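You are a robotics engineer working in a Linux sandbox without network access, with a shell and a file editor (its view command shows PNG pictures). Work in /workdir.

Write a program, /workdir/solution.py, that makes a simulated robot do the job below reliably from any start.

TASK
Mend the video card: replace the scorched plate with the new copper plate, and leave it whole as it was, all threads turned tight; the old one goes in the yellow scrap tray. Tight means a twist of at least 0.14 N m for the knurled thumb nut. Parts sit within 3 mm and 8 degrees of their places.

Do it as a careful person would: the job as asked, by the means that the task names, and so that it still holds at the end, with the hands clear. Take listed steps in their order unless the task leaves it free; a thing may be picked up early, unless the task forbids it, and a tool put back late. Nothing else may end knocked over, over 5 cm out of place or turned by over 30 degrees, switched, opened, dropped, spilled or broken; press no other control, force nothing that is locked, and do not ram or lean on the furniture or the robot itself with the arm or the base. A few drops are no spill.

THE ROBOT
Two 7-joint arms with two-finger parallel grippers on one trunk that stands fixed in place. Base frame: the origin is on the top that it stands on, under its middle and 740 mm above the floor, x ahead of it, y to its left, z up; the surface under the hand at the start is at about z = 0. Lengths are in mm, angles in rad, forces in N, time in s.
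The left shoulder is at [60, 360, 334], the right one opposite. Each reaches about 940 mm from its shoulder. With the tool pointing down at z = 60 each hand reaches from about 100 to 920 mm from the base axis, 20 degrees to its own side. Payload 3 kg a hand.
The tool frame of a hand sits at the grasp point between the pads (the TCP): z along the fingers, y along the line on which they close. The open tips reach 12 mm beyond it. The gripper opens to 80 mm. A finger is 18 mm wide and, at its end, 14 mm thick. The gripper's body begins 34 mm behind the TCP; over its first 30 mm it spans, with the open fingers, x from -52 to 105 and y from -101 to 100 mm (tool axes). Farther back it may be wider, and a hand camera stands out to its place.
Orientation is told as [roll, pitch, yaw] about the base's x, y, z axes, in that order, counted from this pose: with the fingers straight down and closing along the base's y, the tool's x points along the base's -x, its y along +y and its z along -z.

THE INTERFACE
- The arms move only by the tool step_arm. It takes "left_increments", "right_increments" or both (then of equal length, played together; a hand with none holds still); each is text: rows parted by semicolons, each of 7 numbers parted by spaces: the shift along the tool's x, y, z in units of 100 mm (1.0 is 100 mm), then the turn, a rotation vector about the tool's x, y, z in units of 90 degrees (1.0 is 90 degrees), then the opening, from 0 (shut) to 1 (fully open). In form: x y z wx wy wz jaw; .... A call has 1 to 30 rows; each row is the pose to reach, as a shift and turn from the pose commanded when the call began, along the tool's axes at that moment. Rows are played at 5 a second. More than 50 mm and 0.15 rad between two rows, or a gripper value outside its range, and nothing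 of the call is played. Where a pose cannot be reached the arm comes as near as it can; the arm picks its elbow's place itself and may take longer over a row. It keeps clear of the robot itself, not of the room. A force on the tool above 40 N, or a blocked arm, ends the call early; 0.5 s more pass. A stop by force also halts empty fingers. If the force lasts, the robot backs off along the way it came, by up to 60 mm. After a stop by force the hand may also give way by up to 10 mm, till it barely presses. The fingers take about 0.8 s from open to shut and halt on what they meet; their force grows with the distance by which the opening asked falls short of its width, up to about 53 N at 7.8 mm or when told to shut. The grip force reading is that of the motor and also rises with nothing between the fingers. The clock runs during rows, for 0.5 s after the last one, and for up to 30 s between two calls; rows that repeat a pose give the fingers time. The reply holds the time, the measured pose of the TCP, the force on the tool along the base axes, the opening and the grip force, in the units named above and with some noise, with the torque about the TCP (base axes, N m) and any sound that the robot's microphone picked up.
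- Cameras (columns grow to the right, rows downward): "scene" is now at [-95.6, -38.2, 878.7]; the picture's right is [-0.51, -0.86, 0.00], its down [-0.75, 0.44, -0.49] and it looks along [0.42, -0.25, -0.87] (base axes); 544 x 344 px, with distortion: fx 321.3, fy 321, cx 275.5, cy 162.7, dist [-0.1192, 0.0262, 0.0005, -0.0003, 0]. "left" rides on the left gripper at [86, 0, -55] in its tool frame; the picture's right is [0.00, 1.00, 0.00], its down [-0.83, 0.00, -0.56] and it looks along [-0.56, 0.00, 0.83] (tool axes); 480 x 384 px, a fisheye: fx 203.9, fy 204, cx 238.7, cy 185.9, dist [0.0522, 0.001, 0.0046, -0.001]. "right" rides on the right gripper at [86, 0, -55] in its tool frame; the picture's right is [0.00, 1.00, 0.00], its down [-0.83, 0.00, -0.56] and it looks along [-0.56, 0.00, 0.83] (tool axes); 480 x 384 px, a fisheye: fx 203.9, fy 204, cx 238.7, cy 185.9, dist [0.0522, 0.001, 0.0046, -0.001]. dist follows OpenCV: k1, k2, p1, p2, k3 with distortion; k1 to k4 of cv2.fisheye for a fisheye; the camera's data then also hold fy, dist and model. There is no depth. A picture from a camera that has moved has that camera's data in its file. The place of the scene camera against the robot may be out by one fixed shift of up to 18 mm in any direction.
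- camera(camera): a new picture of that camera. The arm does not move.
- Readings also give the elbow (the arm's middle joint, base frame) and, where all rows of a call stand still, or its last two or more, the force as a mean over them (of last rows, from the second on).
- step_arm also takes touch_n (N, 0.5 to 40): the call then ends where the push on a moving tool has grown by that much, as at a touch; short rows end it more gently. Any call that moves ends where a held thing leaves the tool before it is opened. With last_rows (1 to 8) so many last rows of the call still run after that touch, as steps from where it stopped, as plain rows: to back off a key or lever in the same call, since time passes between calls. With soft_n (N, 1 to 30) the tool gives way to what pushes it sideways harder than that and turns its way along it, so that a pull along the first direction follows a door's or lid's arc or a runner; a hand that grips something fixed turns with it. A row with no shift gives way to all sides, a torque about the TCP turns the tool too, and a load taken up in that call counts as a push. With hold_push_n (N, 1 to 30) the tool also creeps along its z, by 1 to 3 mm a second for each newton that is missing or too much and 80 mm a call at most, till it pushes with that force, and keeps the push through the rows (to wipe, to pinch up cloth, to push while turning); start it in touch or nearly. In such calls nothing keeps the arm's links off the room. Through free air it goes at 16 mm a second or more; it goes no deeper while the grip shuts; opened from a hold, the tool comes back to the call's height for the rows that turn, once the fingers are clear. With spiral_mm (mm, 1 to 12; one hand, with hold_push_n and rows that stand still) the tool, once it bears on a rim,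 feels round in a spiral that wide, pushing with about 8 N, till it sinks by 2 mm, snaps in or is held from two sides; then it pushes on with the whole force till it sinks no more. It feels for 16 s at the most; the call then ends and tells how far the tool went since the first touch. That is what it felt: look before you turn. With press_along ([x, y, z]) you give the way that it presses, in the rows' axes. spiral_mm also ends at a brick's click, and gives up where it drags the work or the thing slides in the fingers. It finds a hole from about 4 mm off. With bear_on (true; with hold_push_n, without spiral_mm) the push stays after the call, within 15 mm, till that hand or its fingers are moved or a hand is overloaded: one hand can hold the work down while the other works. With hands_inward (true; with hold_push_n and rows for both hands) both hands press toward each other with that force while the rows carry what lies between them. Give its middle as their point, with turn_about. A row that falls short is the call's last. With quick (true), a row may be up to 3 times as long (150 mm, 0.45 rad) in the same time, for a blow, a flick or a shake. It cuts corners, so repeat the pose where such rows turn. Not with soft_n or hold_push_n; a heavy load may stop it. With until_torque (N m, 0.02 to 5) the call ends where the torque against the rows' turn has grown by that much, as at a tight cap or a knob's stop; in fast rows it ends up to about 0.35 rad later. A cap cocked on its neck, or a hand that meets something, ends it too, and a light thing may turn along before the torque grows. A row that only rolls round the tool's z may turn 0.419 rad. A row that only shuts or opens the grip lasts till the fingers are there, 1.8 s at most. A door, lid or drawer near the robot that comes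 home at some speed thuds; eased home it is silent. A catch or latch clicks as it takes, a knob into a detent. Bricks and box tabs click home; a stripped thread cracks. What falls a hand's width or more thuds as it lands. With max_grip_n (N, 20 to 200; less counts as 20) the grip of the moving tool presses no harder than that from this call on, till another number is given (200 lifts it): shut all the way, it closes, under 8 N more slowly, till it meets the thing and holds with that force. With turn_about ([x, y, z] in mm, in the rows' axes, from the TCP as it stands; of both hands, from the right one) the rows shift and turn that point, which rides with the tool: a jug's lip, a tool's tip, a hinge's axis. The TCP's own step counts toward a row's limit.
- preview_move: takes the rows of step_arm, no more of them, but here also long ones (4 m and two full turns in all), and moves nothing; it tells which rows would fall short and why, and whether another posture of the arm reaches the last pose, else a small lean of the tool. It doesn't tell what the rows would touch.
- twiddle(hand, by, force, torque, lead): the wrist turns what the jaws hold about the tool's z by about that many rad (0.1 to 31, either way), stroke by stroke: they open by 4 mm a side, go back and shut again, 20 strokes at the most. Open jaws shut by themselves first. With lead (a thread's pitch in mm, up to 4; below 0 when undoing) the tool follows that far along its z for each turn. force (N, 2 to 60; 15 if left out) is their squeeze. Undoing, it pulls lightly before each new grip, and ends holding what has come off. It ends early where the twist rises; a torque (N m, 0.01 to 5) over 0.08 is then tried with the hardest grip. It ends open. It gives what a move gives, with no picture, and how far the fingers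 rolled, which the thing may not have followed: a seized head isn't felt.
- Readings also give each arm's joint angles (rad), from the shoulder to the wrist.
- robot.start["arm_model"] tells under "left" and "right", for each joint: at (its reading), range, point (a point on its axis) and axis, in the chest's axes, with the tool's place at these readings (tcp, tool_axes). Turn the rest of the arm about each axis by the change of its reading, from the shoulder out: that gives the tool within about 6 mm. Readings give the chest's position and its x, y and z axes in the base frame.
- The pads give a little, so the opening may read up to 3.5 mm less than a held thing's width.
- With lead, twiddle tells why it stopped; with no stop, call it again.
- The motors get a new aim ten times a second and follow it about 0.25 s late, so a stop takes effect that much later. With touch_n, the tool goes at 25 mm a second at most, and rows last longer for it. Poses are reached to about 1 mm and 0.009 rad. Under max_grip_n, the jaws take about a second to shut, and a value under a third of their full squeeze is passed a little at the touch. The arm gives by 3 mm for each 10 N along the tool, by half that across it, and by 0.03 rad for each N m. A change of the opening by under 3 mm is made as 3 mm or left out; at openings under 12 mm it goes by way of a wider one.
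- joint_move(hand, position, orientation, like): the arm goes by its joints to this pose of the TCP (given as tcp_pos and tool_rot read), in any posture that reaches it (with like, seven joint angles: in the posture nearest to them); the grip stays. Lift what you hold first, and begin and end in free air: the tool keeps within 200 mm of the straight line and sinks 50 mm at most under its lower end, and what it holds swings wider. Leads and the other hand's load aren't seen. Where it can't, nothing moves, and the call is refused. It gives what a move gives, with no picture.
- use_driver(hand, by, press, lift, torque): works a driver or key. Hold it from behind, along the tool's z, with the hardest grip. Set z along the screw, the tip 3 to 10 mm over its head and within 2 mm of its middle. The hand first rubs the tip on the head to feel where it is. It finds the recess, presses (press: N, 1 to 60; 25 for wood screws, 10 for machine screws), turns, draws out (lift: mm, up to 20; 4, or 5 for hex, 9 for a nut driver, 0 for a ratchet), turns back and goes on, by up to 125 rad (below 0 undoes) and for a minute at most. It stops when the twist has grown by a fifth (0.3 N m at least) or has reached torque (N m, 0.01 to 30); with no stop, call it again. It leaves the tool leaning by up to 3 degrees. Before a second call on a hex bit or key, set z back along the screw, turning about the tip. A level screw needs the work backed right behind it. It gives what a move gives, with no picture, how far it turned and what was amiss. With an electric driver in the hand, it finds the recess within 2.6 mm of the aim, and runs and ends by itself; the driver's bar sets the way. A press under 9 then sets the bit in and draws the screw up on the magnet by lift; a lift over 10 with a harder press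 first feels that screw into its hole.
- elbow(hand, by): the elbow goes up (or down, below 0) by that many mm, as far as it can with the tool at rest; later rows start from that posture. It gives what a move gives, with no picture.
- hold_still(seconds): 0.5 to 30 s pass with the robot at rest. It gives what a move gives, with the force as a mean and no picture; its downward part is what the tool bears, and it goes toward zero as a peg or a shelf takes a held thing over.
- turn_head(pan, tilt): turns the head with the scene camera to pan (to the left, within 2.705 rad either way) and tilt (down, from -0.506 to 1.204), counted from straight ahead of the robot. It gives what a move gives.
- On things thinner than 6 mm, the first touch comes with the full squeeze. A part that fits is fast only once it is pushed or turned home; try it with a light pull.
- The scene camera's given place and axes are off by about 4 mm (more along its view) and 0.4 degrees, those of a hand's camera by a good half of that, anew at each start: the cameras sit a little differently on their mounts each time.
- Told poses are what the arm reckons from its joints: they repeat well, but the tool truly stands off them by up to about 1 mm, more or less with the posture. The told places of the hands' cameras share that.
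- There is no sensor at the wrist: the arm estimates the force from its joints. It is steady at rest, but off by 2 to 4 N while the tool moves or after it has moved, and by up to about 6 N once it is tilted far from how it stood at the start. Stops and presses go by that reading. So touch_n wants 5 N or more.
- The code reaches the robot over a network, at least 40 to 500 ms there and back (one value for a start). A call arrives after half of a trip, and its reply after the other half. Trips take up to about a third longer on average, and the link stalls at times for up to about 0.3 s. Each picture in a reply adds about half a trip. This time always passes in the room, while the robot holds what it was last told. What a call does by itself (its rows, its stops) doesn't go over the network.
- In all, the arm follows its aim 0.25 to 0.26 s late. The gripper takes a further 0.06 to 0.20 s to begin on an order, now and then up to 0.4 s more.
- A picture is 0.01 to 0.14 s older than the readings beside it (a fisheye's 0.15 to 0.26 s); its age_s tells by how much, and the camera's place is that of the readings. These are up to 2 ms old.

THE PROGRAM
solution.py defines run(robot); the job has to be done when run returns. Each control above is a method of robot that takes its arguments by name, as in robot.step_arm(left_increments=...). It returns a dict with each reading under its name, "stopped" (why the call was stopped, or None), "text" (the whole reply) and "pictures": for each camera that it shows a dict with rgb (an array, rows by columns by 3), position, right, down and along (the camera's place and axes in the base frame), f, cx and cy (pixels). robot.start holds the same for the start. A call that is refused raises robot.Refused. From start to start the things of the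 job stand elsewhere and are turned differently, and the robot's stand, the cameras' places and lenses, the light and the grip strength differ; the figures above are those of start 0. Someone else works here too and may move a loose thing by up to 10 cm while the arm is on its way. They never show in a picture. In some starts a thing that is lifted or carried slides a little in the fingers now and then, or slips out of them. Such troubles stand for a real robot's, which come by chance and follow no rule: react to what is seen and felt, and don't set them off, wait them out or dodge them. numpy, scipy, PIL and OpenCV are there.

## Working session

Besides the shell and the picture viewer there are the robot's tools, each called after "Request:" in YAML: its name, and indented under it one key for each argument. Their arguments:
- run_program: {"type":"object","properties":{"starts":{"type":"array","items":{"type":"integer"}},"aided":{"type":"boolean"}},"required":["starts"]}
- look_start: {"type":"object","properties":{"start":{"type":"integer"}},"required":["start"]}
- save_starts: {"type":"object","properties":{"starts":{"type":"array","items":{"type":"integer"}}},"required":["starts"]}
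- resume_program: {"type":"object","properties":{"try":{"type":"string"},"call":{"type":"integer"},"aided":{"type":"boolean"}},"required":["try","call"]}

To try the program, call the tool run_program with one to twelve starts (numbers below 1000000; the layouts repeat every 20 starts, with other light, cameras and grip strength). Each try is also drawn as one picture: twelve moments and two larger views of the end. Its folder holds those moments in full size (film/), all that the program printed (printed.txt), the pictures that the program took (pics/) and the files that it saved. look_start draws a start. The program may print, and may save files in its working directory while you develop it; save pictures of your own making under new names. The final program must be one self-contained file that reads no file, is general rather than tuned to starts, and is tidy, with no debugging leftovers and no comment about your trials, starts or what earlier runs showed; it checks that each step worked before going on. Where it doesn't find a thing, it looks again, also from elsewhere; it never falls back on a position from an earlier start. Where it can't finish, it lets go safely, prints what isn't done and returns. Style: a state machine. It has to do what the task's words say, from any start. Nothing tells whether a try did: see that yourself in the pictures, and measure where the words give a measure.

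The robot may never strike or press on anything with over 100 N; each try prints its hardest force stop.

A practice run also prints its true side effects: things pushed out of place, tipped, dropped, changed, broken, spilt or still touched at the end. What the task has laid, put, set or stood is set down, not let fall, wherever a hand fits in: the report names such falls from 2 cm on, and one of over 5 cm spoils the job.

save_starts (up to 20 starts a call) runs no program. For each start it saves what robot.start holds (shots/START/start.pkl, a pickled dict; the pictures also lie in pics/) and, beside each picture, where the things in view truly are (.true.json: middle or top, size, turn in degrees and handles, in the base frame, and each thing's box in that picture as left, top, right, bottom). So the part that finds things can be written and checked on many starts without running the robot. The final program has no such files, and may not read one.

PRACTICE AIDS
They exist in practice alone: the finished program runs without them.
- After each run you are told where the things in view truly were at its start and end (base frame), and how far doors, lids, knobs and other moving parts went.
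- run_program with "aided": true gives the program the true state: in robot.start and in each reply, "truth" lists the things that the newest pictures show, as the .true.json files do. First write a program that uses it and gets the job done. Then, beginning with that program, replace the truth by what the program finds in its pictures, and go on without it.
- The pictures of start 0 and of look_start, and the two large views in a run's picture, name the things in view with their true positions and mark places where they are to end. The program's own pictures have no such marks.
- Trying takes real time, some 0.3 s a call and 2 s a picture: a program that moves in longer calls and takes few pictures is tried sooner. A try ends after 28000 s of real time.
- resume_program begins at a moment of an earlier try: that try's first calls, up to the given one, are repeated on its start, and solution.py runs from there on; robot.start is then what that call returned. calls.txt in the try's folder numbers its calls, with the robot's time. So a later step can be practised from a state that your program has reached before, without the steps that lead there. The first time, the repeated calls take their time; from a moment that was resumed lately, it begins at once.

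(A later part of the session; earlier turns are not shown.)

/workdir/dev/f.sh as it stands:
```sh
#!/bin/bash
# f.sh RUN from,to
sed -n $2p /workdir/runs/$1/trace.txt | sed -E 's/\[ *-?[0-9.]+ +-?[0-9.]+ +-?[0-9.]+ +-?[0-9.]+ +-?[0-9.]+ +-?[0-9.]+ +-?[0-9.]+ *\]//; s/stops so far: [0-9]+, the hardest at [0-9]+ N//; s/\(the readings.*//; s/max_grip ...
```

```bash
cd /workdir && n=$(grep -n "== FIT_NEW" runs/040_start122/trace.txt | head -1 | cut -d: -f1); dev/f.sh 040_start122 $n,$((n+45)) 200
```

```text
== FIT_NEW_PLATE copper plate right t582
 plans 93 2.4s slack 18.6
 #252 t587 r joint_move [446.4, -570.6, 121.2] [-0.359, 0.203, 1.124] F [0.9, -1.6, -1.0] Mz -0.15 w 51.0 dev 0.06 
 #253 t588 r joint_move [482.0, -592.4, 142.2] [-0.567, 0.084, 0.658] F [2.7, -0.5, -1.5] Mz -0.11 w 51.0 dev 0.03 
 #254 t590 r joint_move [469.7, -614.1, 151.3] [-0.581, -0.068, 0.185] F [4.4, -1.3, 0.2] Mz -0.33 w 51.0 dev 0.01 
 #255 t592 r joint_move [422.1, -609.9, 135.7] [-0.429, -0.113, -0.311] F [3.5, -0.3, -0.4] Mz -0.27 w 51.0 dev 0.02 
 #256 t593 r joint_move [306.3, -580.2, 119.2] [-0.456, 0.443, -0.262] F [1.5, -1.2, 1.0] Mz -0.27 w 51.0 dev 0.04 
 #257 t595 r joint_move [249.1, -499.9, 115.0] [-0.003, 0.62, 0.031] F [0.9, 0.3, 0.0] Mz -0.15 w 51.0 dev 0.07 
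 #259 t597 r rows5 [230.9, -486.7, 57.3] [-0.003, 0.621, 0.03] F [0.3, 0.2, 2.2] Mz 0.15 w 51.0 
 #260 picture 24 copper [218.0, -487.0, 16.0] y-87.0 t0
 fit NEW_PLATE 1 [ 219.36 -487.23 19. 0. -0. 2.43] q1.00 moved [ 0.45 0.31 0. -0. -0. 0.44]
 #261 t598 r rows1 [230.7, -486.6, 45.8] [-0.003, 0.623, 0.037] F [-0.6, 0.6, 1.4] Mz 0.01 w 51.0 
 #262 t600 r rows6 {'touch_n': 7} [231.3, -486.6, 31.4] [-0.003, 0.621, 0.037] F [0.3, 1.4, 2.1] Mz 0.04 w 51.0 
 #263 t602 r rows3 {'g': 20} [231.3, -486.6, 31.3] [-0.004, 0.621, 0.038] F [0.1, 1.7, 2.2] Mz 0.05 w 39.3 
 #264 t604 r rows3 {'g': 200} [231.3, -486.6, 31.3] [-0.004, 0.621, 0.038] F [0.2, 1.5, 2.1] Mz 0.05 w 38.9 
 #265 t606 r rows9 {'touch_n': 14, 'g': 200} [231.2, -486.9, 65.9] [-0.004, 0.621, 0.038] F [0.8, 0.1, -1.4] Mz -0.23 w 38.9 
 #266 picture 25 copper [218.0, -487.0, 51.0] y-87.0 t0
 fit NEW_PLATE 1 [ 219.52 -487.43 54.15 -0.19 -0.08 2.58] q1.00 moved [ 0.26 -0.02 0.55 -0. -0.08 0.27]
 slide 0.63 [ 2.56 0. 16.96 0. 144.42 0. ]
 plans 2 0.0s slack 17.0
 #268 t611 r rows17 [259.0, -280.8, 76.4] [0.004, 0.627, 0.0] F [-0.8, -0.3, -0.3] Mz 0.2 w 38.9 
 #269 picture 26 copper [245.0, -281.0, 61.0] y-90.0 t0
 fit NEW_PLATE 1 [ 246.67 -280.89 65. 0.17 0.31 0.06] q1.00 moved [-0.31 -0.15 0.83 -0.01 -0.04 0.19]
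 slide 0.90 [ 2.56 0. 16.96 0. 144.42 0. ]
 #270 t614 r rows7 {'touch_n': 7} [258.9, -280.9, 39.5] [0.004, 0.627, 0.0] F [1.4, 0.1, 0.1] Mz 0.05 w 38.9 
 #271 t615 r rows3 [258.4, -281.8, 39.2] [-0.002, 0.614, -0.004] F [2.1, 2.2, 0.6] Mz 0.28 w 38.9 
 #272 t616 r rows3 [258.1, -281.7, 39.3] [-0.007, 0.621, -0.016] F [0.2, 2.1, 0.8] Mz 0.05 w 38.9 
 #273 t618 r rows3 [258.7, -281.3, 39.6] [0.003, 0.625, 0.0] F [1.0, 1.2, -0.1] Mz 0.22 w 38.9 
 #274 t620 r rows7 {'touch_n': 5.0} [259.3, -280.5, 32.9] [0.002, 0.626, -0.002] F [0.6, 1.4, 1.9] Mz 0.18 w 38.9 stopped in row 6 (right hand): TOUCH
 insert True over 0.66 [0.63 0.84 0.66 0.09 0.29 0.09]
 #275 t621 r rows3 [259.3, -280.5, 32.8] [0.002, 0.626, -0.002] F [0.6, 0.9, 1.4] Mz 0.22 w 50.8 
 #276 t624 r rows10 [277.8, -273.8, 114.3] [0.003, 0.623, -0.002] F [2.2, 1.0, 1.0] Mz 0.01 w 50.8 
 #277 picture 27 copper [245.0, -280.0, 17.0] y-90.0 t0
 fit NEW_PLATE 1 [ 247.12 -280.8 20. -0. -0. 0. ] q0.94 moved [ 0.47 0.48 -0. 0. -0. 0.28]
== SEAT_COOLER heat sink right t624
 plans 33 2.2s slack 9.0
 #278 t628 r joint_move [382.0, -277.8, 134.2] [-0.145, 0.245, 0.613] F [0.5, -0.9, 0.9] Mz -0.32 w 50.8 dev 0.05 
 #279 t631 r joint_move [336.9, -83.9, 115.2] [-0.002, 0.304, 2.616] F [4.4, -1.2, -0.2] Mz -0.1 w 50.8 dev 0.08 
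 #281 t633 r rows5 [337.1, -84.4, 64.2] [-0.002, 0.303, 2.613] F [1.7, -0.8, 0.2] Mz -0.09 w 79.9 
 #282 picture 28 sink [368.0, -101.0, 10.0] y-30.0 t0; fan [339.0, -84.0, 22.0] y-30.0 t0; fan [396.0, -117.0, 22.0] y-30.0 t0; shroud [352.0, -280.0, 15.0] y-90.0 t0
 fit SINK 1 [ 368.98 -102.6 28. 0. -0. -30.13] q0.88 moved [ 0.51 0.31 0. 0. -0. 0.05]
 #283 t634 r rows1 [338.1, -84.4, 52.6] [-0.002, 0.303, 2.613] F [3.8, -1.0, 0.4] Mz -0.09 w 79.9 
 #284 t638 r rows13 {'touch_n': 7} [338.1, -84.8, 18.3] [-0.002, 0.303, 2.613] F [2.1, -1.7, 1.4] Mz 0.02 w 79.9 
 #285 t640 r rows3 {'g': 20} [338.0, -84.8, 18.2] [-0.002, 0.303, 2.613] F [1.8, -2.1, 1.8] Mz 0.05 w 58.0 
 #286 t642 r rows3 {'g': 200} [338.0, -84.8, 18.2] [-0.002, 0.303, 2.613] F [2.2, -1.6, 2.8] Mz -0.04 w 57.6 
 #287 t644 r rows9 {'touch_n': 14, 'g': 200} [337.7, -84.1, 56.9] [-0.002, 0.299, 2.613] F [0.8, -2.1, -3.6] Mz -0.01 w 57.6 
```

Request:
run_program:
  starts: [113,106,125,122,135,136,119,118,124,107,131,130]
  aided: true

```text
start 113: the program ran to its end; ended at 1495 s after 785 calls; force stops 0; side effects: none; picture: runs/042_start113/film.png
truly, at the start (base frame, mm): copper plate middle [145.0, -585.0, 16.0], turned -118.0 degrees; wide heat sink middle [245.0, -380.0, 30.0], turned -90.0 degrees; card fan middle [245.0, -347.0, 42.0], turned -90.0 degrees; card fan middle [245.0, -413.0, 42.0], turned -90.0 degrees; fan shroud middle [245.0, -380.0, 37.0], turned -90.0 degrees; knurled thumb nut middle [245.0, -294.0, 64.0], turned -90.0 degrees; knurled thumb nut middle [245.0, -466.0, 64.0], turned -90.0 degrees; yellow scrap tray top [366.0, -668.0, 4.0], turned 90.0 degrees; video card leaflet middle [442.0, -350.0, 133.0], turned -76.0 degrees; plate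 holder middle [127.0, -620.0, 7.0], turned -118.0 degrees; white keycap middle [339.0, 92.0, 6.0], turned -83.0 degrees
truly, at the end (base frame, mm): wide heat sink middle [245.0, -379.0, 30.0], turned -90.0 degrees; card fan middle [245.0, -346.0, 42.0], turned -90.0 degrees; card fan middle [245.0, -412.0, 42.0], turned -90.0 degrees; fan shroud middle [245.0, -380.0, 37.0], turned -91.0 degrees; knurled thumb nut middle [245.0, -294.0, 64.0], turned 135.0 degrees; knurled thumb nut middle [245.0, -466.0, 64.0], turned -165.0 degrees; scorched plate middle [369.0, -662.0, 7.0], turned 179.0 degrees; yellow scrap tray top [366.0, -668.0, 4.0], turned 90.0 degrees
Trouble at "take the thumb nuts off": the second nut slipped out of the fingers.
Trouble at "fit the copper plate": the copper plate slipped out of the fingers.
Trouble at "fit the copper plate": the copper plate slid in the fingers.
The second nut is tight with 0.40 N m.
The first nut is tight with 0.27 N m.
The card is mended.
end t1494 calls 785

start 106: the program ran to its end; ended at 896 s after 552 calls; force stops 0; side effects: none; picture: runs/042_start106/film.png
truly, at the start (base frame, mm): copper plate middle [77.0, 213.0, 16.0], turned -127.0 degrees; wide heat sink middle [258.0, 194.0, 30.0], turned -135.0 degrees; card fan middle [281.0, 218.0, 42.0], turned -135.0 degrees; card fan middle [235.0, 171.0, 42.0], turned -135.0 degrees; fan shroud middle [258.0, 194.0, 37.0], turned -135.0 degrees; knurled thumb nut middle [319.0, 255.0, 64.0], turned -135.0 degrees; knurled thumb nut middle [197.0, 134.0, 64.0], turned -135.0 degrees; yellow scrap tray top [140.0, -95.0, 4.0], turned 45.0 degrees; video card leaflet middle [465.0, 48.0, 133.0], turned -136.0 degrees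; green keycap middle [584.0, 533.0, 6.0], turned -49.0 degrees; red keycap middle [618.0, 498.0, 6.0], turned -139.0 degrees; purple keycap middle [621.0, 574.0, 6.0], turned -135.0 degrees; white keycap middle [659.0, 462.0, 6.0], turned -128.0 degrees; orange keycap middle [657.0, 534.0, 6.0], turned -49.0 degrees; black keycap middle [659.0, 606.0, 6.0], turned -140.0 degrees; yellow keycap middle [694.0, 494.0, 6.0], turned -129.0 degrees
truly, at the end (base frame, mm): copper plate middle [77.0, 213.0, 16.0], turned -127.0 degrees; wide heat sink middle [258.0, 194.0, 30.0], turned -135.0 degrees; card fan middle [282.0, 217.0, 42.0], turned -135.0 degrees; card fan middle [235.0, 171.0, 42.0], turned -135.0 degrees; fan shroud middle [259.0, 377.0, 15.0], turned -144.0 degrees; knurled thumb nut middle [354.0, 353.0, 12.0], turned -99.0 degrees; knurled thumb nut middle [184.0, 15.0, 12.0], turned -52.0 degrees; yellow scrap tray top [140.0, -95.0, 4.0], turned 45.0 degrees
Trouble at "take the shroud and the heat sink off": the shroud slipped out of the fingers.
Trouble at "put things right after a trouble": the shroud is not to be seen.
Trouble at "put things right after a trouble": the shroud is not to be seen.
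Trouble at "put things right after a trouble": the shroud is not to be seen.
Trouble at "put things right after a trouble": the shroud is not to be seen.
Trouble at "put things right after a trouble": the shroud is not to be seen.
Trouble at "put things right after a trouble": the shroud is not to be seen.
Trouble at "put things right after a trouble": the shroud is not to be seen.
Trouble at "put things right after a trouble": the shroud is not to be seen.
Not done: take the shroud and the heat sink off; put the scorched plate in the tray; fit the copper plate; put the heat sink and the shroud back; put the thumb nuts back; turn the thumb nuts tight; check the card.
end t896 calls 552

start 125: the program ran to its end; ended at 932 s after 457 calls; force stops 0; side effects: none; picture: runs/042_start125/film.png
truly, at the start (base frame, mm): copper plate middle [92.0, -108.0, 16.0], turned -87.0 degrees; wide heat sink middle [195.0, 70.0, 30.0], turned -90.0 degrees; card fan middle [195.0, 103.0, 42.0], turned -90.0 degrees; card fan middle [195.0, 37.0, 42.0], turned -90.0 degrees; fan shroud middle [195.0, 70.0, 37.0], turned -90.0 degrees; knurled thumb nut middle [195.0, 156.0, 64.0], turned -90.0 degrees; knurled thumb nut middle [195.0, -16.0, 64.0], turned -90.0 degrees; yellow scrap tray top [316.0, -218.0, 4.0], turned 90.0 degrees; video card leaflet middle [548.0, 100.0, 133.0], turned -81.0 degrees
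truly, at the end (base frame, mm): wide heat sink middle [195.0, 71.0, 30.0], turned -90.0 degrees; card fan middle [195.0, 104.0, 42.0], turned -90.0 degrees; card fan middle [194.0, 38.0, 42.0], turned -90.0 degrees; fan shroud middle [195.0, 70.0, 37.0], turned -91.0 degrees; knurled thumb nut middle [195.0, 156.0, 64.0], turned -113.0 degrees; knurled thumb nut middle [195.0, -16.0, 64.0], turned -175.0 degrees; scorched plate middle [314.0, -219.0, 7.0], turned -90.0 degrees; yellow scrap tray top [316.0, -218.0, 4.0], turned 90.0 degrees; shortcut keypad middle [195.0, 770.0, 15.0], turned -90.0 degrees
Trouble at "take the shroud and the heat sink off": the shroud slipped out of the fingers.
The second nut is tight with 0.35 N m.
The first nut is tight with 0.27 N m.
The card is mended.
end t932 calls 457

start 122: the program ran to its end; ended at 1487 s after 628 calls; force stops 0; side effects: none; picture: runs/042_start122/film.png
truly, at the start (base frame, mm): copper plate middle [218.0, -487.0, 16.0], turned -87.0 degrees; wide heat sink middle [245.0, -280.0, 30.0], turned -90.0 degrees; card fan middle [245.0, -247.0, 42.0], turned -90.0 degrees; card fan middle [245.0, -313.0, 42.0], turned -90.0 degrees; fan shroud middle [245.0, -280.0, 37.0], turned -90.0 degrees; knurled thumb nut middle [245.0, -194.0, 64.0], turned -90.0 degrees; knurled thumb nut middle [245.0, -366.0, 64.0], turned -90.0 degrees; yellow scrap tray top [366.0, -568.0, 4.0], turned 90.0 degrees; video card leaflet middle [576.0, -216.0, 133.0], turned -107.0 degrees; yellow scrap tray middle [366.0, -568.0, 12.0], turned -90.0 degrees; plate holder middle [219.0, -526.0, 7.0], turned -87.0 degrees
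truly, at the end (base frame, mm): copper plate middle [245.0, -280.0, 17.0], turned -90.0 degrees; wide heat sink middle [245.0, -279.0, 30.0], turned -91.0 degrees; card fan middle [246.0, -246.0, 42.0], turned -91.0 degrees; card fan middle [245.0, -312.0, 42.0], turned -91.0 degrees; fan shroud middle [245.0, -280.0, 37.0], turned -91.0 degrees; knurled thumb nut middle [245.0, -194.0, 64.0], turned -105.0 degrees; knurled thumb nut middle [245.0, -366.0, 64.0], turned 84.0 degrees; scorched plate middle [367.0, -568.0, 7.0], turned -90.0 degrees; yellow scrap tray top [366.0, -568.0, 4.0], turned 90.0 degrees
Trouble at "put the thumb nuts back": the second nut is not where it was.
Trouble at "put the thumb nuts back": the second nut slid in the fingers.
The second nut is tight with 0.22 N m.
The first nut is tight with 0.39 N m.
The card is mended.
end t1486 calls 628

start 135: the program ran to its end; ended at 2775 s after 1176 calls; force stops 4, the hardest at 40 N; side effects: none; picture: runs/042_start135/film.png
truly, at the start (base frame, mm): copper plate middle [219.0, -79.0, 16.0], turned 60.0 degrees; wide heat sink middle [25.0, -124.0, 30.0], turned 45.0 degrees; card fan middle [1.0, -147.0, 42.0], turned 45.0 degrees; card fan middle [48.0, -100.0, 42.0], turned 45.0 degrees; fan shroud middle [25.0, -124.0, 37.0], turned 45.0 degrees; knurled thumb nut middle [-36.0, -185.0, 64.0], turned 45.0 degrees; knurled thumb nut middle [86.0, -63.0, 64.0], turned 45.0 degrees; yellow scrap tray top [143.0, 165.0, 4.0], turned -135.0 degrees; plate holder middle [239.0, -45.0, 7.0], turned 60.0 degrees
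truly, at the end (base frame, mm): copper plate middle [25.0, -124.0, 17.0], turned 45.0 degrees; wide heat sink middle [25.0, -124.0, 30.0], turned 45.0 degrees; card fan middle [2.0, -147.0, 42.0], turned 45.0 degrees; card fan middle [48.0, -100.0, 42.0], turned 45.0 degrees; fan shroud middle [25.0, -125.0, 37.0], turned 45.0 degrees; knurled thumb nut middle [-36.0, -185.0, 64.0], turned 15.0 degrees; knurled thumb nut middle [86.0, -63.0, 64.0], turned -91.0 degrees; scorched plate middle [142.0, 164.0, 7.0], turned 135.0 degrees; yellow scrap tray top [143.0, 166.0, 4.0], turned -135.0 degrees
Trouble at "undo the thumb nuts": the arm found no way.
Trouble at "undo the thumb nuts": the arm found no way.
Trouble at "undo the thumb nuts": the arm found no way.
Trouble at "undo the thumb nuts": the arm found no way.
The second nut is tight with 0.27 N m.
The first nut is tight with 0.26 N m.
The card is mended.
end t2774 calls 1176

start 136: the program ran to its end; ended at 1492 s after 607 calls; force stops 1, the hardest at 40 N; side effects: none; picture: runs/042_start136/film.png
truly, at the start (base frame, mm): copper plate middle [278.0, 55.0, 16.0], turned 20.0 degrees; wide heat sink middle [95.0, -124.0, 30.0], turned 45.0 degrees; card fan middle [72.0, -147.0, 42.0], turned 45.0 degrees; card fan middle [119.0, -100.0, 42.0], turned 45.0 degrees; fan shroud middle [95.0, -124.0, 37.0], turned 45.0 degrees; knurled thumb nut middle [35.0, -185.0, 64.0], turned 45.0 degrees; knurled thumb nut middle [156.0, -63.0, 64.0], turned 45.0 degrees; yellow scrap tray top [214.0, 166.0, 4.0], turned -135.0 degrees; plate holder middle [314.0, 68.0, 7.0], turned 20.0 degrees
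truly, at the end (base frame, mm): wide heat sink middle [96.0, -124.0, 30.0], turned 45.0 degrees; card fan middle [73.0, -148.0, 42.0], turned 45.0 degrees; card fan middle [119.0, -101.0, 42.0], turned 45.0 degrees; fan shroud middle [95.0, -124.0, 38.0], turned 45.0 degrees; knurled thumb nut middle [162.0, -289.0, 9.0], turned -116.0 degrees; knurled thumb nut middle [267.0, -41.0, 12.0], turned 52.0 degrees; scorched plate middle [214.0, 165.0, 7.0], turned 45.0 degrees; yellow scrap tray top [214.0, 166.0, 4.0], turned -135.0 degrees
Trouble at "undo the thumb nuts": the arm found no way.
Trouble at "put the thumb nuts back": the second nut is not where it was.
Trouble at "put the thumb nuts back": the arm found no way.
Trouble at "put things right after a trouble": the arm found no way.
Trouble at "put the thumb nuts back": the arm found no way.
Trouble at "put things right after a trouble": the arm found no way.
Trouble at "put the thumb nuts back": the arm found no way.
Trouble at "put things right after a trouble": the arm found no way.
Trouble at "put the thumb nuts back": the arm found no way.
Trouble at "put things right after a trouble": the arm found no way.
Not done: put the thumb nuts back; turn the thumb nuts tight; check the card.
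end t1492 calls 607

start 119: the program ran to its end; ended at 1013 s after 480 calls; force stops 0; side effects: none; picture: runs/042_start119/film.png
truly, at the start (base frame, mm): copper plate middle [113.0, -136.0, 16.0], turned -91.0 degrees; wide heat sink middle [195.0, -30.0, 30.0], turned -90.0 degrees; card fan middle [195.0, 3.0, 42.0], turned -90.0 degrees; card fan middle [195.0, -63.0, 42.0], turned -90.0 degrees; fan shroud middle [195.0, -30.0, 37.0], turned -90.0 degrees; knurled thumb nut middle [195.0, 56.0, 64.0], turned -90.0 degrees; knurled thumb nut middle [195.0, -116.0, 64.0], turned -90.0 degrees; yellow scrap tray top [316.0, -318.0, 4.0], turned 90.0 degrees; video card leaflet middle [551.0, -3.0, 133.0], turned -96.0 degrees; screen care kit leaflet middle [901.0, -40.0, 133.0], turned 90.0 degrees; yellow scrap tray middle [316.0, -318.0, 12.0], turned -90.0 degrees
truly, at the end (base frame, mm): wide heat sink middle [195.0, -30.0, 30.0], turned -91.0 degrees; card fan middle [195.0, 3.0, 42.0], turned -91.0 degrees; card fan middle [195.0, -63.0, 42.0], turned -91.0 degrees; fan shroud middle [195.0, -30.0, 37.0], turned -91.0 degrees; knurled thumb nut middle [195.0, 56.0, 64.0], turned -48.0 degrees; knurled thumb nut middle [195.0, -116.0, 64.0], turned 152.0 degrees; scorched plate middle [318.0, -318.0, 7.0], turned -90.0 degrees; yellow scrap tray top [316.0, -318.0, 4.0], turned 90.0 degrees; shortcut keypad middle [195.0, 670.0, 15.0], turned -90.0 degrees
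Trouble at "put the heat sink and the shroud back": the shroud does not go into its place.
The second nut is tight with 0.45 N m.
The first nut is tight with 0.40 N m.
The card is mended.
end t1012 calls 480

start 118: the program ran to its end; ended at 1510 s after 655 calls; force stops 2, the hardest at 62 N; side effects: none; picture: runs/042_start118/film.png
truly, at the start (base frame, mm): copper plate middle [179.0, -531.0, 16.0], turned -99.0 degrees; wide heat sink middle [245.0, -330.0, 30.0], turned -90.0 degrees; card fan middle [245.0, -297.0, 42.0], turned -90.0 degrees; card fan middle [245.0, -363.0, 42.0], turned -90.0 degrees; fan shroud middle [245.0, -330.0, 37.0], turned -90.0 degrees; knurled thumb nut middle [245.0, -244.0, 64.0], turned -90.0 degrees; knurled thumb nut middle [245.0, -416.0, 64.0], turned -90.0 degrees; yellow scrap tray top [366.0, -618.0, 4.0], turned 90.0 degrees; video card leaflet middle [457.0, -316.0, 133.0], turned -77.0 degrees; yellow scrap tray middle [366.0, -618.0, 12.0], turned -90.0 degrees; white keycap middle [339.0, 142.0, 6.0], turned -83.0 degrees; plate holder middle [173.0, -570.0, 7.0], turned -99.0 degrees; yellow keycap middle [341.0, 191.0, 6.0], turned -84.0 degrees
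truly, at the end (base frame, mm): wide heat sink middle [245.0, -330.0, 30.0], turned -90.0 degrees; card fan middle [245.0, -297.0, 42.0], turned -90.0 degrees; card fan middle [244.0, -363.0, 42.0], turned -90.0 degrees; fan shroud middle [245.0, -331.0, 37.0], turned -90.0 degrees; knurled thumb nut middle [245.0, -244.0, 64.0], turned -155.0 degrees; knurled thumb nut middle [245.0, -416.0, 64.0], turned -147.0 degrees; scorched plate middle [369.0, -619.0, 7.0], turned -180.0 degrees; yellow scrap tray top [368.0, -618.0, 4.0], turned 91.0 degrees
The second nut is tight with 0.27 N m.
The first nut is tight with 0.45 N m.
The card is mended.
end t1510 calls 655

start 124: the program ran to its end; ended at 991 s after 478 calls; force stops 0; side effects: none; picture: runs/042_start124/film.png
truly, at the start (base frame, mm): copper plate middle [104.0, 174.0, 16.0], turned -163.0 degrees; wide heat sink middle [258.0, 194.0, 30.0], turned -135.0 degrees; card fan middle [281.0, 218.0, 42.0], turned -135.0 degrees; card fan middle [235.0, 171.0, 42.0], turned -135.0 degrees; fan shroud middle [258.0, 194.0, 37.0], turned -135.0 degrees; knurled thumb nut middle [319.0, 255.0, 64.0], turned -135.0 degrees; knurled thumb nut middle [197.0, 134.0, 64.0], turned -135.0 degrees; yellow scrap tray top [140.0, -95.0, 4.0], turned 45.0 degrees; video card leaflet middle [454.0, 43.0, 133.0], turned -154.0 degrees; green keycap middle [584.0, 533.0, 6.0], turned -49.0 degrees; red keycap middle [618.0, 498.0, 6.0], turned -139.0 degrees; purple keycap middle [621.0, 574.0, 6.0], turned -135.0 degrees; orange keycap middle [657.0, 534.0, 6.0], turned -49.0 degrees; white keycap middle [659.0, 462.0, 6.0], turned -128.0 degrees; black keycap middle [659.0, 606.0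, 6.0], turned -140.0 degrees; yellow keycap middle [694.0, 494.0, 6.0], turned -129.0 degrees
truly, at the end (base frame, mm): wide heat sink middle [258.0, 194.0, 30.0], turned -136.0 degrees; card fan middle [282.0, 217.0, 42.0], turned -136.0 degrees; card fan middle [235.0, 172.0, 42.0], turned -136.0 degrees; fan shroud middle [258.0, 195.0, 37.0], turned -135.0 degrees; knurled thumb nut middle [319.0, 255.0, 64.0], turned -112.0 degrees; knurled thumb nut middle [197.0, 134.0, 64.0], turned 72.0 degrees; scorched plate middle [138.0, -93.0, 7.0], turned -91.0 degrees; yellow scrap tray top [140.0, -95.0, 4.0], turned 45.0 degrees
The second nut is tight with 0.59 N m.
The first nut is tight with 0.56 N m.
The card is mended.
end t991 calls 478

start 107: the program ran to its end; ended at 888 s after 443 calls; force stops 0; side effects: none; picture: runs/042_start107/film.png
truly, at the start (base frame, mm): copper plate middle [172.0, -136.0, 16.0], turned -95.0 degrees; wide heat sink middle [195.0, 70.0, 30.0], turned -90.0 degrees; card fan middle [195.0, 103.0, 42.0], turned -90.0 degrees; card fan middle [195.0, 37.0, 42.0], turned -90.0 degrees; fan shroud middle [195.0, 70.0, 37.0], turned -90.0 degrees; knurled thumb nut middle [195.0, 156.0, 64.0], turned -90.0 degrees; knurled thumb nut middle [195.0, -16.0, 64.0], turned -90.0 degrees; yellow scrap tray top [316.0, -218.0, 4.0], turned 90.0 degrees; video card leaflet middle [541.0, 123.0, 133.0], turned -77.0 degrees; yellow scrap tray middle [316.0, -218.0, 12.0], turned -90.0 degrees
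truly, at the end (base frame, mm): wide heat sink middle [195.0, 71.0, 30.0], turned -91.0 degrees; card fan middle [195.0, 104.0, 42.0], turned -91.0 degrees; card fan middle [195.0, 38.0, 42.0], turned -91.0 degrees; fan shroud middle [195.0, 70.0, 37.0], turned -90.0 degrees; knurled thumb nut middle [195.0, 156.0, 64.0], turned -121.0 degrees; knurled thumb nut middle [195.0, -16.0, 64.0], turned 176.0 degrees; scorched plate middle [315.0, -218.0, 7.0], turned -90.0 degrees; yellow scrap tray top [316.0, -218.0, 4.0], turned 90.0 degrees; shortcut keypad middle [195.0, 770.0, 15.0], turned -90.0 degrees
The second nut is tight with 0.33 N m.
The first nut is tight with 0.38 N m.
The card is mended.
end t888 calls 443

start 131: the program ran to its end; ended at 1248 s after 591 calls; force stops 1, the hardest at 40 N; side effects: none; picture: runs/042_start131/film.png
truly, at the start (base frame, mm): copper plate middle [142.0, -541.0, 16.0], turned -72.0 degrees; wide heat sink middle [245.0, -380.0, 30.0], turned -90.0 degrees; card fan middle [245.0, -347.0, 42.0], turned -90.0 degrees; card fan middle [245.0, -413.0, 42.0], turned -90.0 degrees; fan shroud middle [245.0, -380.0, 37.0], turned -90.0 degrees; knurled thumb nut middle [245.0, -294.0, 64.0], turned -90.0 degrees; knurled thumb nut middle [245.0, -466.0, 64.0], turned -90.0 degrees; yellow scrap tray top [366.0, -668.0, 4.0], turned 90.0 degrees; video card leaflet middle [530.0, -334.0, 133.0], turned -79.0 degrees; plate holder middle [154.0, -578.0, 7.0], turned -72.0 degrees; white keycap middle [339.0, 92.0, 6.0], turned -83.0 degrees; red keycap middle [285.0, 89.0, 6.0], turned -94.0 degrees; yellow keycap middle [341.0, 141.0, 6.0], turned -84.0 degrees
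truly, at the end (base frame, mm): wide heat sink middle [245.0, -380.0, 30.0], turned -90.0 degrees; card fan middle [245.0, -347.0, 42.0], turned -90.0 degrees; card fan middle [244.0, -413.0, 42.0], turned -91.0 degrees; fan shroud middle [244.0, -379.0, 37.0], turned -90.0 degrees; knurled thumb nut middle [245.0, -294.0, 64.0], turned -120.0 degrees; knurled thumb nut middle [245.0, -466.0, 64.0], turned 78.0 degrees; scorched plate middle [369.0, -667.0, 7.0], turned -44.0 degrees; yellow scrap tray top [366.0, -668.0, 4.0], turned 90.0 degrees
The second nut is tight with 0.50 N m.
The first nut is tight with 0.25 N m.
The card is mended.
end t1248 calls 591

start 130: the program ran to its end; ended at 1203 s after 519 calls; force stops 0; side effects: none; picture: runs/042_start130/film.png
truly, at the start (base frame, mm): copper plate middle [218.0, -531.0, 16.0], turned -88.0 degrees; wide heat sink middle [245.0, -280.0, 30.0], turned -90.0 degrees; card fan middle [245.0, -247.0, 42.0], turned -90.0 degrees; card fan middle [245.0, -313.0, 42.0], turned -90.0 degrees; fan shroud middle [245.0, -280.0, 37.0], turned -90.0 degrees; knurled thumb nut middle [245.0, -194.0, 64.0], turned -90.0 degrees; knurled thumb nut middle [245.0, -366.0, 64.0], turned -90.0 degrees; yellow scrap tray top [366.0, -568.0, 4.0], turned 90.0 degrees; video card leaflet middle [564.0, -231.0, 133.0], turned -87.0 degrees; yellow scrap tray middle [366.0, -568.0, 12.0], turned -90.0 degrees; plate holder middle [220.0, -570.0, 7.0], turned -88.0 degrees
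truly, at the end (base frame, mm): copper plate middle [245.0, -280.0, 17.0], turned -90.0 degrees; wide heat sink middle [244.0, -280.0, 30.0], turned -90.0 degrees; card fan middle [245.0, -247.0, 42.0], turned -90.0 degrees; card fan middle [244.0, -313.0, 42.0], turned -90.0 degrees; fan shroud middle [245.0, -279.0, 37.0], turned -90.0 degrees; knurled thumb nut middle [245.0, -194.0, 64.0], turned -90.0 degrees; knurled thumb nut middle [245.0, -366.0, 64.0], turned 74.0 degrees; scorched plate middle [365.0, -569.0, 7.0], turned -89.0 degrees; yellow scrap tray top [366.0, -568.0, 4.0], turned 90.0 degrees
The second nut is tight with 0.20 N m.
The first nut is tight with 0.36 N m.
The card is mended.
end t1203 calls 519
```

```bash
cd /workdir; grep -n "^==\|PRINT" runs/042_start106/trace.txt | head -20; n=$(grep -n "PRINT" runs/042_start106/trace.txt | head -1 | cut -d: -f1); dev/f.sh 042_start106 $((n-22)),$((n+75)) 220
```

```text
1:== SURVEY None right t0
54:== UNDO_NUT first nut left t59
88:== PARK_NUT first nut left t148
99:== UNDO_NUT second nut left t166
137:== PARK_NUT second nut left t266
146:== PARK_COOLER shroud left t279
164:PRINT Trouble at "take the shroud and the heat sink off": the shroud slipped out of the fingers.
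165:== RECOVER shroud left t305
315:PRINT Trouble at "put things right after a trouble": the shroud is not to be seen.
316:== RECOVER shroud left t372
466:PRINT Trouble at "put things right after a trouble": the shroud is not to be seen.
467:== RECOVER shroud left t434
654:PRINT Trouble at "put things right after a trouble": the shroud is not to be seen.
655:== RECOVER shroud left t527
849:PRINT Trouble at "put things right after a trouble": the shroud is not to be seen.
850:== RECOVER shroud left t627
1006:PRINT Trouble at "put things right after a trouble": the shroud is not to be seen.
1007:== RECOVER shroud left t686
1167:PRINT Trouble at "put things right after a trouble": the shroud is not to be seen.
1168:== RECOVER shroud left t757
 #120 t276 l rows3 [354.1, 353.5, 15.6] [0.0, -0.002, -2.878] F [1.8, -2.7, -0.9] Mz 0.08 w 37.6 
 #121 t279 l rows12 [353.5, 353.3, 114.7] [0.0, -0.002, -2.878] F [2.8, -1.1, -1.7] Mz 0.1 w 37.6 
 #122 picture 14 nut [354.0, 353.0, 12.0] y-99.0 t0; nut [184.0, 15.0, 12.0] y-52.0 t0
 fit NUT 1 [354.37 354.22 24. -0. 0. 45.1 ] q1.00 moved [ 0.68 0.32 0. -0. 0. -0. ]
== PARK_COOLER shroud left t279
 plans 82 4.1s slack 9.0
 #123 t285 l joint_move [363.5, 334.1, 116.0] [0.021, 0.047, -2.867] F [-0.2, -1.1, -1.6] Mz 0.07 w 37.6 dev 0.03 
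 #124 t287 l joint_move [320.4, 252.7, 116.1] [-0.017, 0.024, 2.093] F [2.3, -2.5, -0.4] Mz 0.15 w 37.6 dev 0.01 
 #125 t289 l joint_move [258.9, 194.4, 115.2] [-0.002, 0.0, 0.777] F [3.7, -2.5, -0.6] Mz 0.09 w 37.6 dev 0.03 
 #127 t291 l rows4 [258.4, 194.9, 85.5] [0.0, 0.002, 0.78] F [2.3, -2.2, -1.7] Mz 0.17 w 79.9 
 #128 picture 15 sink [258.0, 194.0, 30.0] y-135.0 t0; fan [282.0, 218.0, 42.0] y-135.0 t0; fan [235.0, 171.0, 42.0] y-135.0 t0; shroud [258.0, 194.0, 37.0] y-135.0 t0
 fit SHROUD 1 [ 258.84 194.73 52. -0. -0. -134.83] q0.91 moved [-0.15 0.27 0. -0. -0. 0.28]
 #129 t292 l rows1 [258.8, 194.7, 73.6] [0.0, 0.003, 0.791] F [2.0, -2.7, 0.3] Mz 0.12 w 79.9 
 #130 t294 l rows8 {'touch_n': 7} [258.6, 194.6, 52.9] [0.0, 0.002, 0.789] F [2.6, -1.3, -2.0] Mz 0.05 w 79.9 
 #131 t297 l rows3 {'g': 20} [258.6, 194.7, 53.0] [0.0, 0.002, 0.789] F [2.5, -1.3, -2.0] Mz 0.05 w 57.8 
 #132 t298 l rows3 {'g': 200} [258.6, 194.7, 52.9] [0.0, 0.0, 0.789] F [2.5, -1.2, -2.1] Mz 0.06 w 57.1 
 #133 t301 l rows12 {'touch_n': 14, 'g': 200} [258.6, 195.1, 106.8] [0.0, 0.0, 0.791] F [2.6, -2.0, -2.0] Mz 0.06 w 57.1 
 #134 picture 16 sink [258.0, 194.0, 30.0] y-135.0 t0; fan [282.0, 218.0, 42.0] y-135.0 t0; fan [235.0, 171.0, 42.0] y-135.0 t0; shroud [258.0, 195.0, 91.0] y-135.0 t0
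 fit SHROUD 1 [ 258.76 195.19 105.82 -0.07 0.06 -134.92] q0.94 moved [ 0.01 0.05 -0.08 -0.06 -0.03 -0.25]
 slide 0.14 [ -0.19 0. 0.9 -180. -0. 0. ]
 plans 6 0.6s slack 9.0
 #136 t305 l rows23 [332.6, 347.8, 106.4] [0.0, 0.0, 1.07] F [3.0, -2.8, -1.0] Mz 0.02 w 0.0 stopped in row 11 (left hand): the held thing left the tool; the commanded pose is now the measured one
PRINT Trouble at "take the shroud and the heat sink off": the shroud slipped out of the fingers.
== RECOVER shroud left t305
 #137 t307 l rows3 [332.6, 347.8, 106.3] [0.0, 0.0, 1.07] F [3.1, -2.7, -1.2] Mz 0.03 w 66.0 
 #138 t308 l rows1 [332.6, 347.7, 114.4] [0.0, 0.0, 1.068] F [2.8, -3.4, -0.8] Mz 0.04 w 66.0 
 plans 108 0.1s slack 15.9
 #139 t310 l joint_move [436.9, 375.7, 148.0] [-0.442, -0.082, 1.407] F [2.7, -0.7, -1.7] Mz -0.01 w 66.0 dev 0.03 
 #140 t312 l joint_move [453.7, 339.2, 170.9] [-0.41, 0.169, 1.588] F [3.2, -2.6, -0.4] Mz 0.08 w 66.0 dev 0.05 
 #141 t314 l joint_move [373.0, 347.9, 150.5] [0.0, 0.002, 2.068] F [2.9, -2.8, -1.4] Mz -0.07 w 66.0 dev 0.03 
 #143 t316 l rows3 [372.8, 347.9, 150.4] [0.0, 0.002, 2.067] F [3.1, -2.6, -1.6] Mz -0.08 w 79.9 
 #144 picture 17 sink [258.0, 194.0, 30.0] y-135.0 t0; fan [282.0, 217.0, 42.0] y-135.0 t0; fan [235.0, 171.0, 42.0] y-135.0 t0; shroud [259.0, 377.0, 15.0] y-144.0 t180
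 #145 t317 l joint_move [372.8, 347.9, 150.4] [0.0, 0.002, 2.067] F [3.1, -2.6, -1.5] Mz -0.07 w 79.9 dev 0.03 
 #146 t320 l joint_move [372.5, 347.7, 150.4] [-0.004, 0.003, 0.715] F [2.2, -1.3, 0.1] Mz 0.06 w 79.9 dev 0.00 
 #147 t321 l rows3 [372.6, 347.7, 150.4] [-0.004, 0.003, 0.715] F [2.2, -1.4, 0.0] Mz 0.06 w 79.9 
 #148 picture 18 sink [258.0, 194.0, 30.0] y-135.0 t0; fan [282.0, 217.0, 42.0] y-135.0 t0; fan [235.0, 171.0, 42.0] y-135.0 t0; shroud [259.0, 377.0, 15.0] y-144.0 t180
 #149 t323 l joint_move [378.9, 367.0, 162.5] [-0.066, 0.058, 0.839] F [2.8, -2.4, -1.2] Mz 0.08 w 79.9 dev 0.03 
 #150 t325 l joint_move [372.4, 347.7, 150.1] [-0.002, 0.0, -0.637] F [3.0, -1.6, -1.3] Mz 0.12 w 79.9 dev 0.06 
 #151 t326 l rows3 [372.5, 347.8, 150.1] [-0.002, 0.0, -0.635] F [3.0, -1.7, -1.4] Mz 0.12 w 79.9 
 #152 picture 19 sink [258.0, 194.0, 30.0] y-135.0 t0; fan [282.0, 217.0, 42.0] y-135.0 t0; fan [235.0, 171.0, 42.0] y-135.0 t0; shroud [259.0, 377.0, 15.0] y-144.0 t180
 #153 t328 l joint_move [400.9, 340.2, 166.8] [0.167, 0.012, -0.778] F [2.7, -3.6, -0.8] Mz 0.02 w 79.9 dev 0.06 
 #154 t330 l joint_move [372.5, 348.0, 149.6] [0.0, -0.002, -1.991] F [2.8, -1.6, 0.0] Mz 0.2 w 79.9 dev 0.07 
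 #155 t332 l rows3 [372.8, 347.7, 149.7] [0.0, -0.002, -1.989] F [2.5, -1.1, 0.4] Mz 0.18 w 79.9 
 #156 picture 20 sink [258.0, 194.0, 30.0] y-135.0 t0; fan [282.0, 217.0, 42.0] y-135.0 t0; fan [235.0, 171.0, 42.0] y-135.0 t0; shroud [259.0, 377.0, 15.0] y-144.0 t180
 fit SHROUD 4 [ 332.69 347.97 105.5 -0. -0. -118.69] q0.00 moved [0. 0. 0. 0. 0. 0.]
 fit SHROUD 4 [277.3 375.61 41. -0. -0. 36.1 ] q0.14 moved [ 1.37 0.81 0. -0. -0. -1.14]
 fit SHROUD 4 [300.24 382.65 106. -0. -0. 47.77] q0.03 moved [ 2.15 3.06 -0. -0. -0. 3.08]
 fit SHROUD 4 [272.46 371.92 52. 0. -0. 35.97] q0.12 moved [-4.7 0.8 -0. -0. -0. -1.27]
 fit SHROUD 4 [267.12 374. 29. 0. -0. 36.1 ] q0.21 moved [-3.85 2.76 -0. 0. -0. -1.14]
 fit SHROUD 4 [ 332.69 347.97 105.5 -0. -0. -118.69] q0.00 moved [0. 0. 0. 0. 0. 0.]
 fit SHROUD 4 [260.98 378.67 11.26 -0. -0. 36.18] q0.61 moved [ -9.76 13.12 -29.74 -0. -0. -1.07]
 fit SHROUD 4 [303.86 380.25 109.9 0. -0. 42.52] q0.04 moved [ 3.04 -1.2 3.9 0. -0. -2.17]
 fit SHROUD 4 [263.5 376.63 27.03 -0. -0. 35.86] q0.21 moved [ -8.99 9.96 -24.97 -0. -0. -1.38]
 fit SHROUD 4 [260.88 378.6 11.27 -0. -0. 36.19] q0.62 moved [ -6.04 10.2 -17.73 -0. -0. -1.05]
 fit SHROUD 4 [261.06 378.81 11.6 -0.99 -0.34 36.19] q0.61 moved [ 0.28 0.07 0.33 -1.03 -0.02 -0. ]
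 fit SHROUD 4 [259.39 377.85 6.11 10.4 2.73 35.84] q0.58 moved [-1.64 -1.26 -5.01 -6.63 -0.66 -0.15]
 fit SHROUD 4 [258.99 378.36 14.42 -8.48 -2.52 35.96] q0.66 moved [-1.67 -0.04 3.29 8.49 0.26 -0.12]
 fit SHROUD 4 [258.42 376.89 11.62 -1.07 -0.31 36.17] q0.62 moved [ -3. 0.08 -0.25 -1.1 -11.42 -0.13]
 fit SHROUD 4 [260.9 378.71 11.73 -1.24 -0.46 36.19] q0.62 moved [ 0.18 0.08 0.43 -1.3 11.41 0.13]
 fit SHROUD 4 [261.06 378.81 11.6 -0.99 -0.34 36.19] q0.61 moved [ 0.28 0.07 0.33 -1.03 -0.02 -0. ]
 fit SHROUD 4 [259.39 377.85 6.11 10.4 2.73 35.84] q0.58 moved [-1.64 -1.26 -5.01 -6.63 -0.66 -0.15]
 fit SHROUD 4 [258.99 378.36 14.42 -8.48 -2.52 35.96] q0.66 moved [-1.67 -0.04 3.29 8.49 0.26 -0.12]
 fit SHROUD 4 [258.42 376.89 11.62 -1.07 -0.31 36.17] q0.62 moved [ -3. 0.08 -0.25 -1.1 -11.42 -0.13]
 fit SHROUD 4 [260.9 378.71 11.73 -1.24 -0.46 36.19] q0.62 moved [ 0.18 0.08 0.43 -1.3 11.41 0.13]
 plans 72 0.0s slack 34.6
 #157 t335 l joint_move [371.1, 352.6, 233.6] [-0.009, 0.002, -1.484] F [2.6, -1.7, -0.4] Mz 0.04 w 79.9 dev 0.04 
 #158 t337 l joint_move [332.5, 347.6, 325.3] [0.0, -0.002, -0.988] F [3.0, -0.7, -1.0] Mz 0.0 w 79.9 dev 0.04 
 #160 t338 l rows3 [332.7, 347.6, 325.2] [-0.002, -0.002, -0.989] F [3.0, -0.6, -1.0] Mz 0.01 w 79.9 
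 #161 picture 21 sink [258.0, 194.0, 30.0] y-135.0 t0; fan [282.0, 217.0, 42.0] y-135.0 t0; fan [235.0, 171.0, 42.0] y-135.0 t0; shroud [259.0, 377.0, 15.0] y-144.0 t180
 #162 t341 l joint_move [332.6, 347.8, 325.3] [0.0, -0.002, -2.341] F [3.0, -0.4, 0.2] Mz 0.06 w 79.9 dev 0.08 
 #163 t342 l rows3 [332.5, 347.8, 325.4] [0.0, -0.002, -2.337] F [2.9, -0.3, 0.2] Mz 0.06 w 79.9 
 #164 picture 22 sink [258.0, 194.0, 30.0] y-135.0 t0; fan [282.0, 217.0, 42.0] y-135.0 t0; fan [235.0, 171.0, 42.0] y-135.0 t0; shroud [259.0, 377.0, 15.0] y-144.0 t180
 #165 t345 l joint_move [332.5, 347.8, 325.7] [0.0, -0.002, -0.986] F [1.1, -2.8, -1.6] Mz 0.11 w 79.9 dev 0.04 
 #166 t348 l joint_move [332.7, 347.9, 324.9] [-0.002, 0.002, 0.361] F [1.3, -1.8, 0.4] Mz 0.05 w 79.9 dev 0.02 
 #167 t349 l rows3 [332.7, 347.8, 324.9] [-0.002, 0.002, 0.36] F [1.3, -1.8, 0.4] Mz 0.06 w 79.9 
 #168 picture 23 sink [258.0, 194.0, 30.0] y-135.0 t0; fan [282.0, 217.0, 42.0] y-135.0 t0; fan [235.0, 171.0, 42.0] y-135.0 t0; shroud [259.0, 377.0, 15.0] y-144.0 t180
 #169 t352 l joint_move [333.0, 348.5, 324.8] [0.0, -0.002, 1.71] F [2.2, -2.9, -0.4] Mz -0.02 w 79.9 dev 0.03 
 #170 t353 l rows3 [333.0, 348.4, 324.8] [-0.002, -0.002, 1.709] F [2.2, -2.9, -0.3] Mz -0.03 w 79.9 
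 #171 picture 24 sink [258.0, 194.0, 30.0] y-135.0 t0; fan [282.0, 217.0, 42.0] y-135.0 t0; fan [235.0, 171.0, 42.0] y-135.0 t0; shroud [259.0, 377.0, 15.0] y-144.0 t180
 fit SHROUD 4 [ 332.69 347.97 105.5 -0. -0. -118.69] q0.00 moved [0. 0. 0. 0. 0. 0.]
 fit SHROUD 4 [ 258.54 194.82 52. -0. -0. -135.11] q0.00 moved [ 0. 0. 0. -0. -0. -0.]
 fit SHROUD 4 [264.4 379.68 41. -0. -0. 35.85] q0.33 moved [ 0.21 2.41 -0. -0. -0. -1.39]
 fit SHROUD 4 [160.6 306.09 41. -0. 0. 34.81] q0.06 moved [ -8.47 -11.16 -0. -0. 0. 12.47]
 fit SHROUD 4 [362.57 -2.41 41. 0. 0. 54.96] q0.04 moved [-5.52 0.38 -0. 0. 0. 17.72]
 fit SHROUD 4 [360.7 449.18 41. -0. 0. 39.95] q0.05 moved [ 4.88 1.17 0. -0. 0. 2.7 ]
 fit SHROUD 4 [271.98 380.75 106. -0. -0. 35.42] q0.11 moved [ 3.04 1.61 -0. -0. -0. -1.83]
 fit SHROUD 4 [271.66 375.71 52. 0. 0. 36.22] q0.23 moved [ 6.52 -1.3 -0. 0. 0. -1.02]
 fit SHROUD 4 [362.12 10.09 52. -0. 0. 55.38] q0.04 moved [ 2.6 3.83 -0. -0. 0. 18.13]
 fit SHROUD 4 [170.85 305.02 52. -0. -0. 40.85] q0.05 moved [-2.46 1.73 -0. -0. 0. 3.61]
 fit SHROUD 4 [356.88 444.07 52. 0. -0. 40.28] q0.04 moved [ 1.67 3.26 -0. -0. -0. 3.04]
 fit SHROUD 4 [262.81 379.01 29. -0. -0. 36.07] q0.41 moved [-1.46 2.84 -0. -0. -0. -1.17]
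 fit SHROUD 4 [170.31 310.96 29. -0. 0. 36.37] q0.06 moved [-2.22 2.93 -0. -0. 0. -0.87]
 fit SHROUD 4 [363.64 451.69 29. 0. 0. 37.45] q0.05 moved [ 8.74 1.39 -0. 0. 0. 0.2 ]
 fit SHROUD 4 [372.02 -9.03 29. 0. 0. 37.24] q0.00 moved [ 0. 0. 0. 0. 0. -0.]
 fit SHROUD 4 [ 332.69 347.97 105.5 -0. -0. -118.69] q0.00 moved [0. 0. 0. 0. 0. 0.]
 fit SHROUD 4 [ 258.54 194.82 52. -0. -0. -135.11] q0.00 moved [ 0. 0. 0. -0. -0. -0.]
 fit SHROUD 4 [259.22 377.62 10.14 -0. 0. 36.08] q0.87 moved [ -5.15 3.91 -30.86 -0. 0. -1.16]
 fit SHROUD 4 [150.07 299.72 12.61 -0. -0. 35.04] q0.12 moved [-20.64 -13.05 -28.39 -0. -0. 12.69]
```

```bash
cd /workdir && grep -n "^==\|PRINT" runs/042_start136/trace.txt; cat dev/rl.py
```

```text
1:== SURVEY None right t0
54:== UNDO_NUT first nut right t69
125:== PARK_NUT first nut right t295
136:== UNDO_NUT second nut right t319
138:PRINT Trouble at "undo the thumb nuts": the arm found no way.
139:== RECOVER second nut right t319
427:== UNDO_NUT second nut left t437
554:== PARK_NUT second nut left t689
563:== PARK_COOLER shroud left t705
585:== PARK_COOLER heat sink left t740
609:== SCRAP_OLD_PLATE scorched plate left t779
641:== FIT_NEW_PLATE copper plate left t831
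674:== SEAT_COOLER heat sink left t871
709:== SEAT_COOLER shroud left t923
742:== SET_NUT second nut left t974
748:PRINT Trouble at "put the thumb nuts back": the second nut is not where it was.
749:== RECOVER second nut left t982
1489:== SET_NUT second nut left t1093
1492:PRINT Trouble at "put the thumb nuts back": the arm found no way.
1493:== RECOVER second nut left t1093
1808:PRINT Trouble at "put things right after a trouble": the arm found no way.
1809:== RECOVER second nut left t1147
2106:== SET_NUT second nut left t1196
2109:PRINT Trouble at "put the thumb nuts back": the arm found no way.
2110:== RECOVER second nut left t1196
2424:PRINT Trouble at "put things right after a trouble": the arm found no way.
2425:== RECOVER second nut left t1248
2734:== SET_NUT second nut left t1296
2737:PRINT Trouble at "put the thumb nuts back": the arm found no way.
2738:== RECOVER second nut left t1296
3050:PRINT Trouble at "put things right after a trouble": the arm found no way.
3051:== RECOVER second nut left t1346
3361:== SET_NUT second nut left t1398
3364:PRINT Trouble at "put the thumb nuts back": the arm found no way.
3365:== RECOVER second nut left t1398
3677:PRINT Trouble at "put things right after a trouble": the arm found no way.
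3684:PRINT Not done: put the thumb nuts back; turn the thumb nuts tight; check the card.
exec(open('/workdir/dev/vlib.py').read())
def views(run):
    out=[]; W={}
    for l in pickle.load(open(f'/workdir/runs/{run}/log.pkl','rb')):
        if l['cam']!='scene' and l['tool'][2,3]>250: W.setdefault(l['cam'],[]).append(white_of(l['pic']))
        v=View(l['pic'],np.zeros(6) if l['shift'] is None else l['shift'],l['tool'],l['width'] or 80,l['white'] if l.get('white') is not None else np.median(W.get(l['cam'],[np.ones(3)]),0)); v.raw=l['pic']['rgb']; v.truth=l['truth']; v.state=l['state']; v.n=l['n']; out.append(v)
    return out
def tagged(v,i,sc=1):
    im=cv2.resize(v.raw[:,:,::-1],None,fx=sc,fy=sc,interpolation=cv2.INTER_CUBIC); cv2.putText(im,'%d %s'%(i,v.state),(5,20),0,0.6,(0,255,255),1); return im
if __name__=='__main__' and len(sys.argv)>2 and sys.argv[0].endswith('rl.py'):
    V=views(sys.argv[1]); idx=eval(sys.argv[2]); sc=float(sys.argv[3]) if len(sys.argv)>3 else 1
    sheet([tagged(V[i],i,sc) for i in idx],int(sys.argv[4]) if len(sys.argv)>4 else 4)
```

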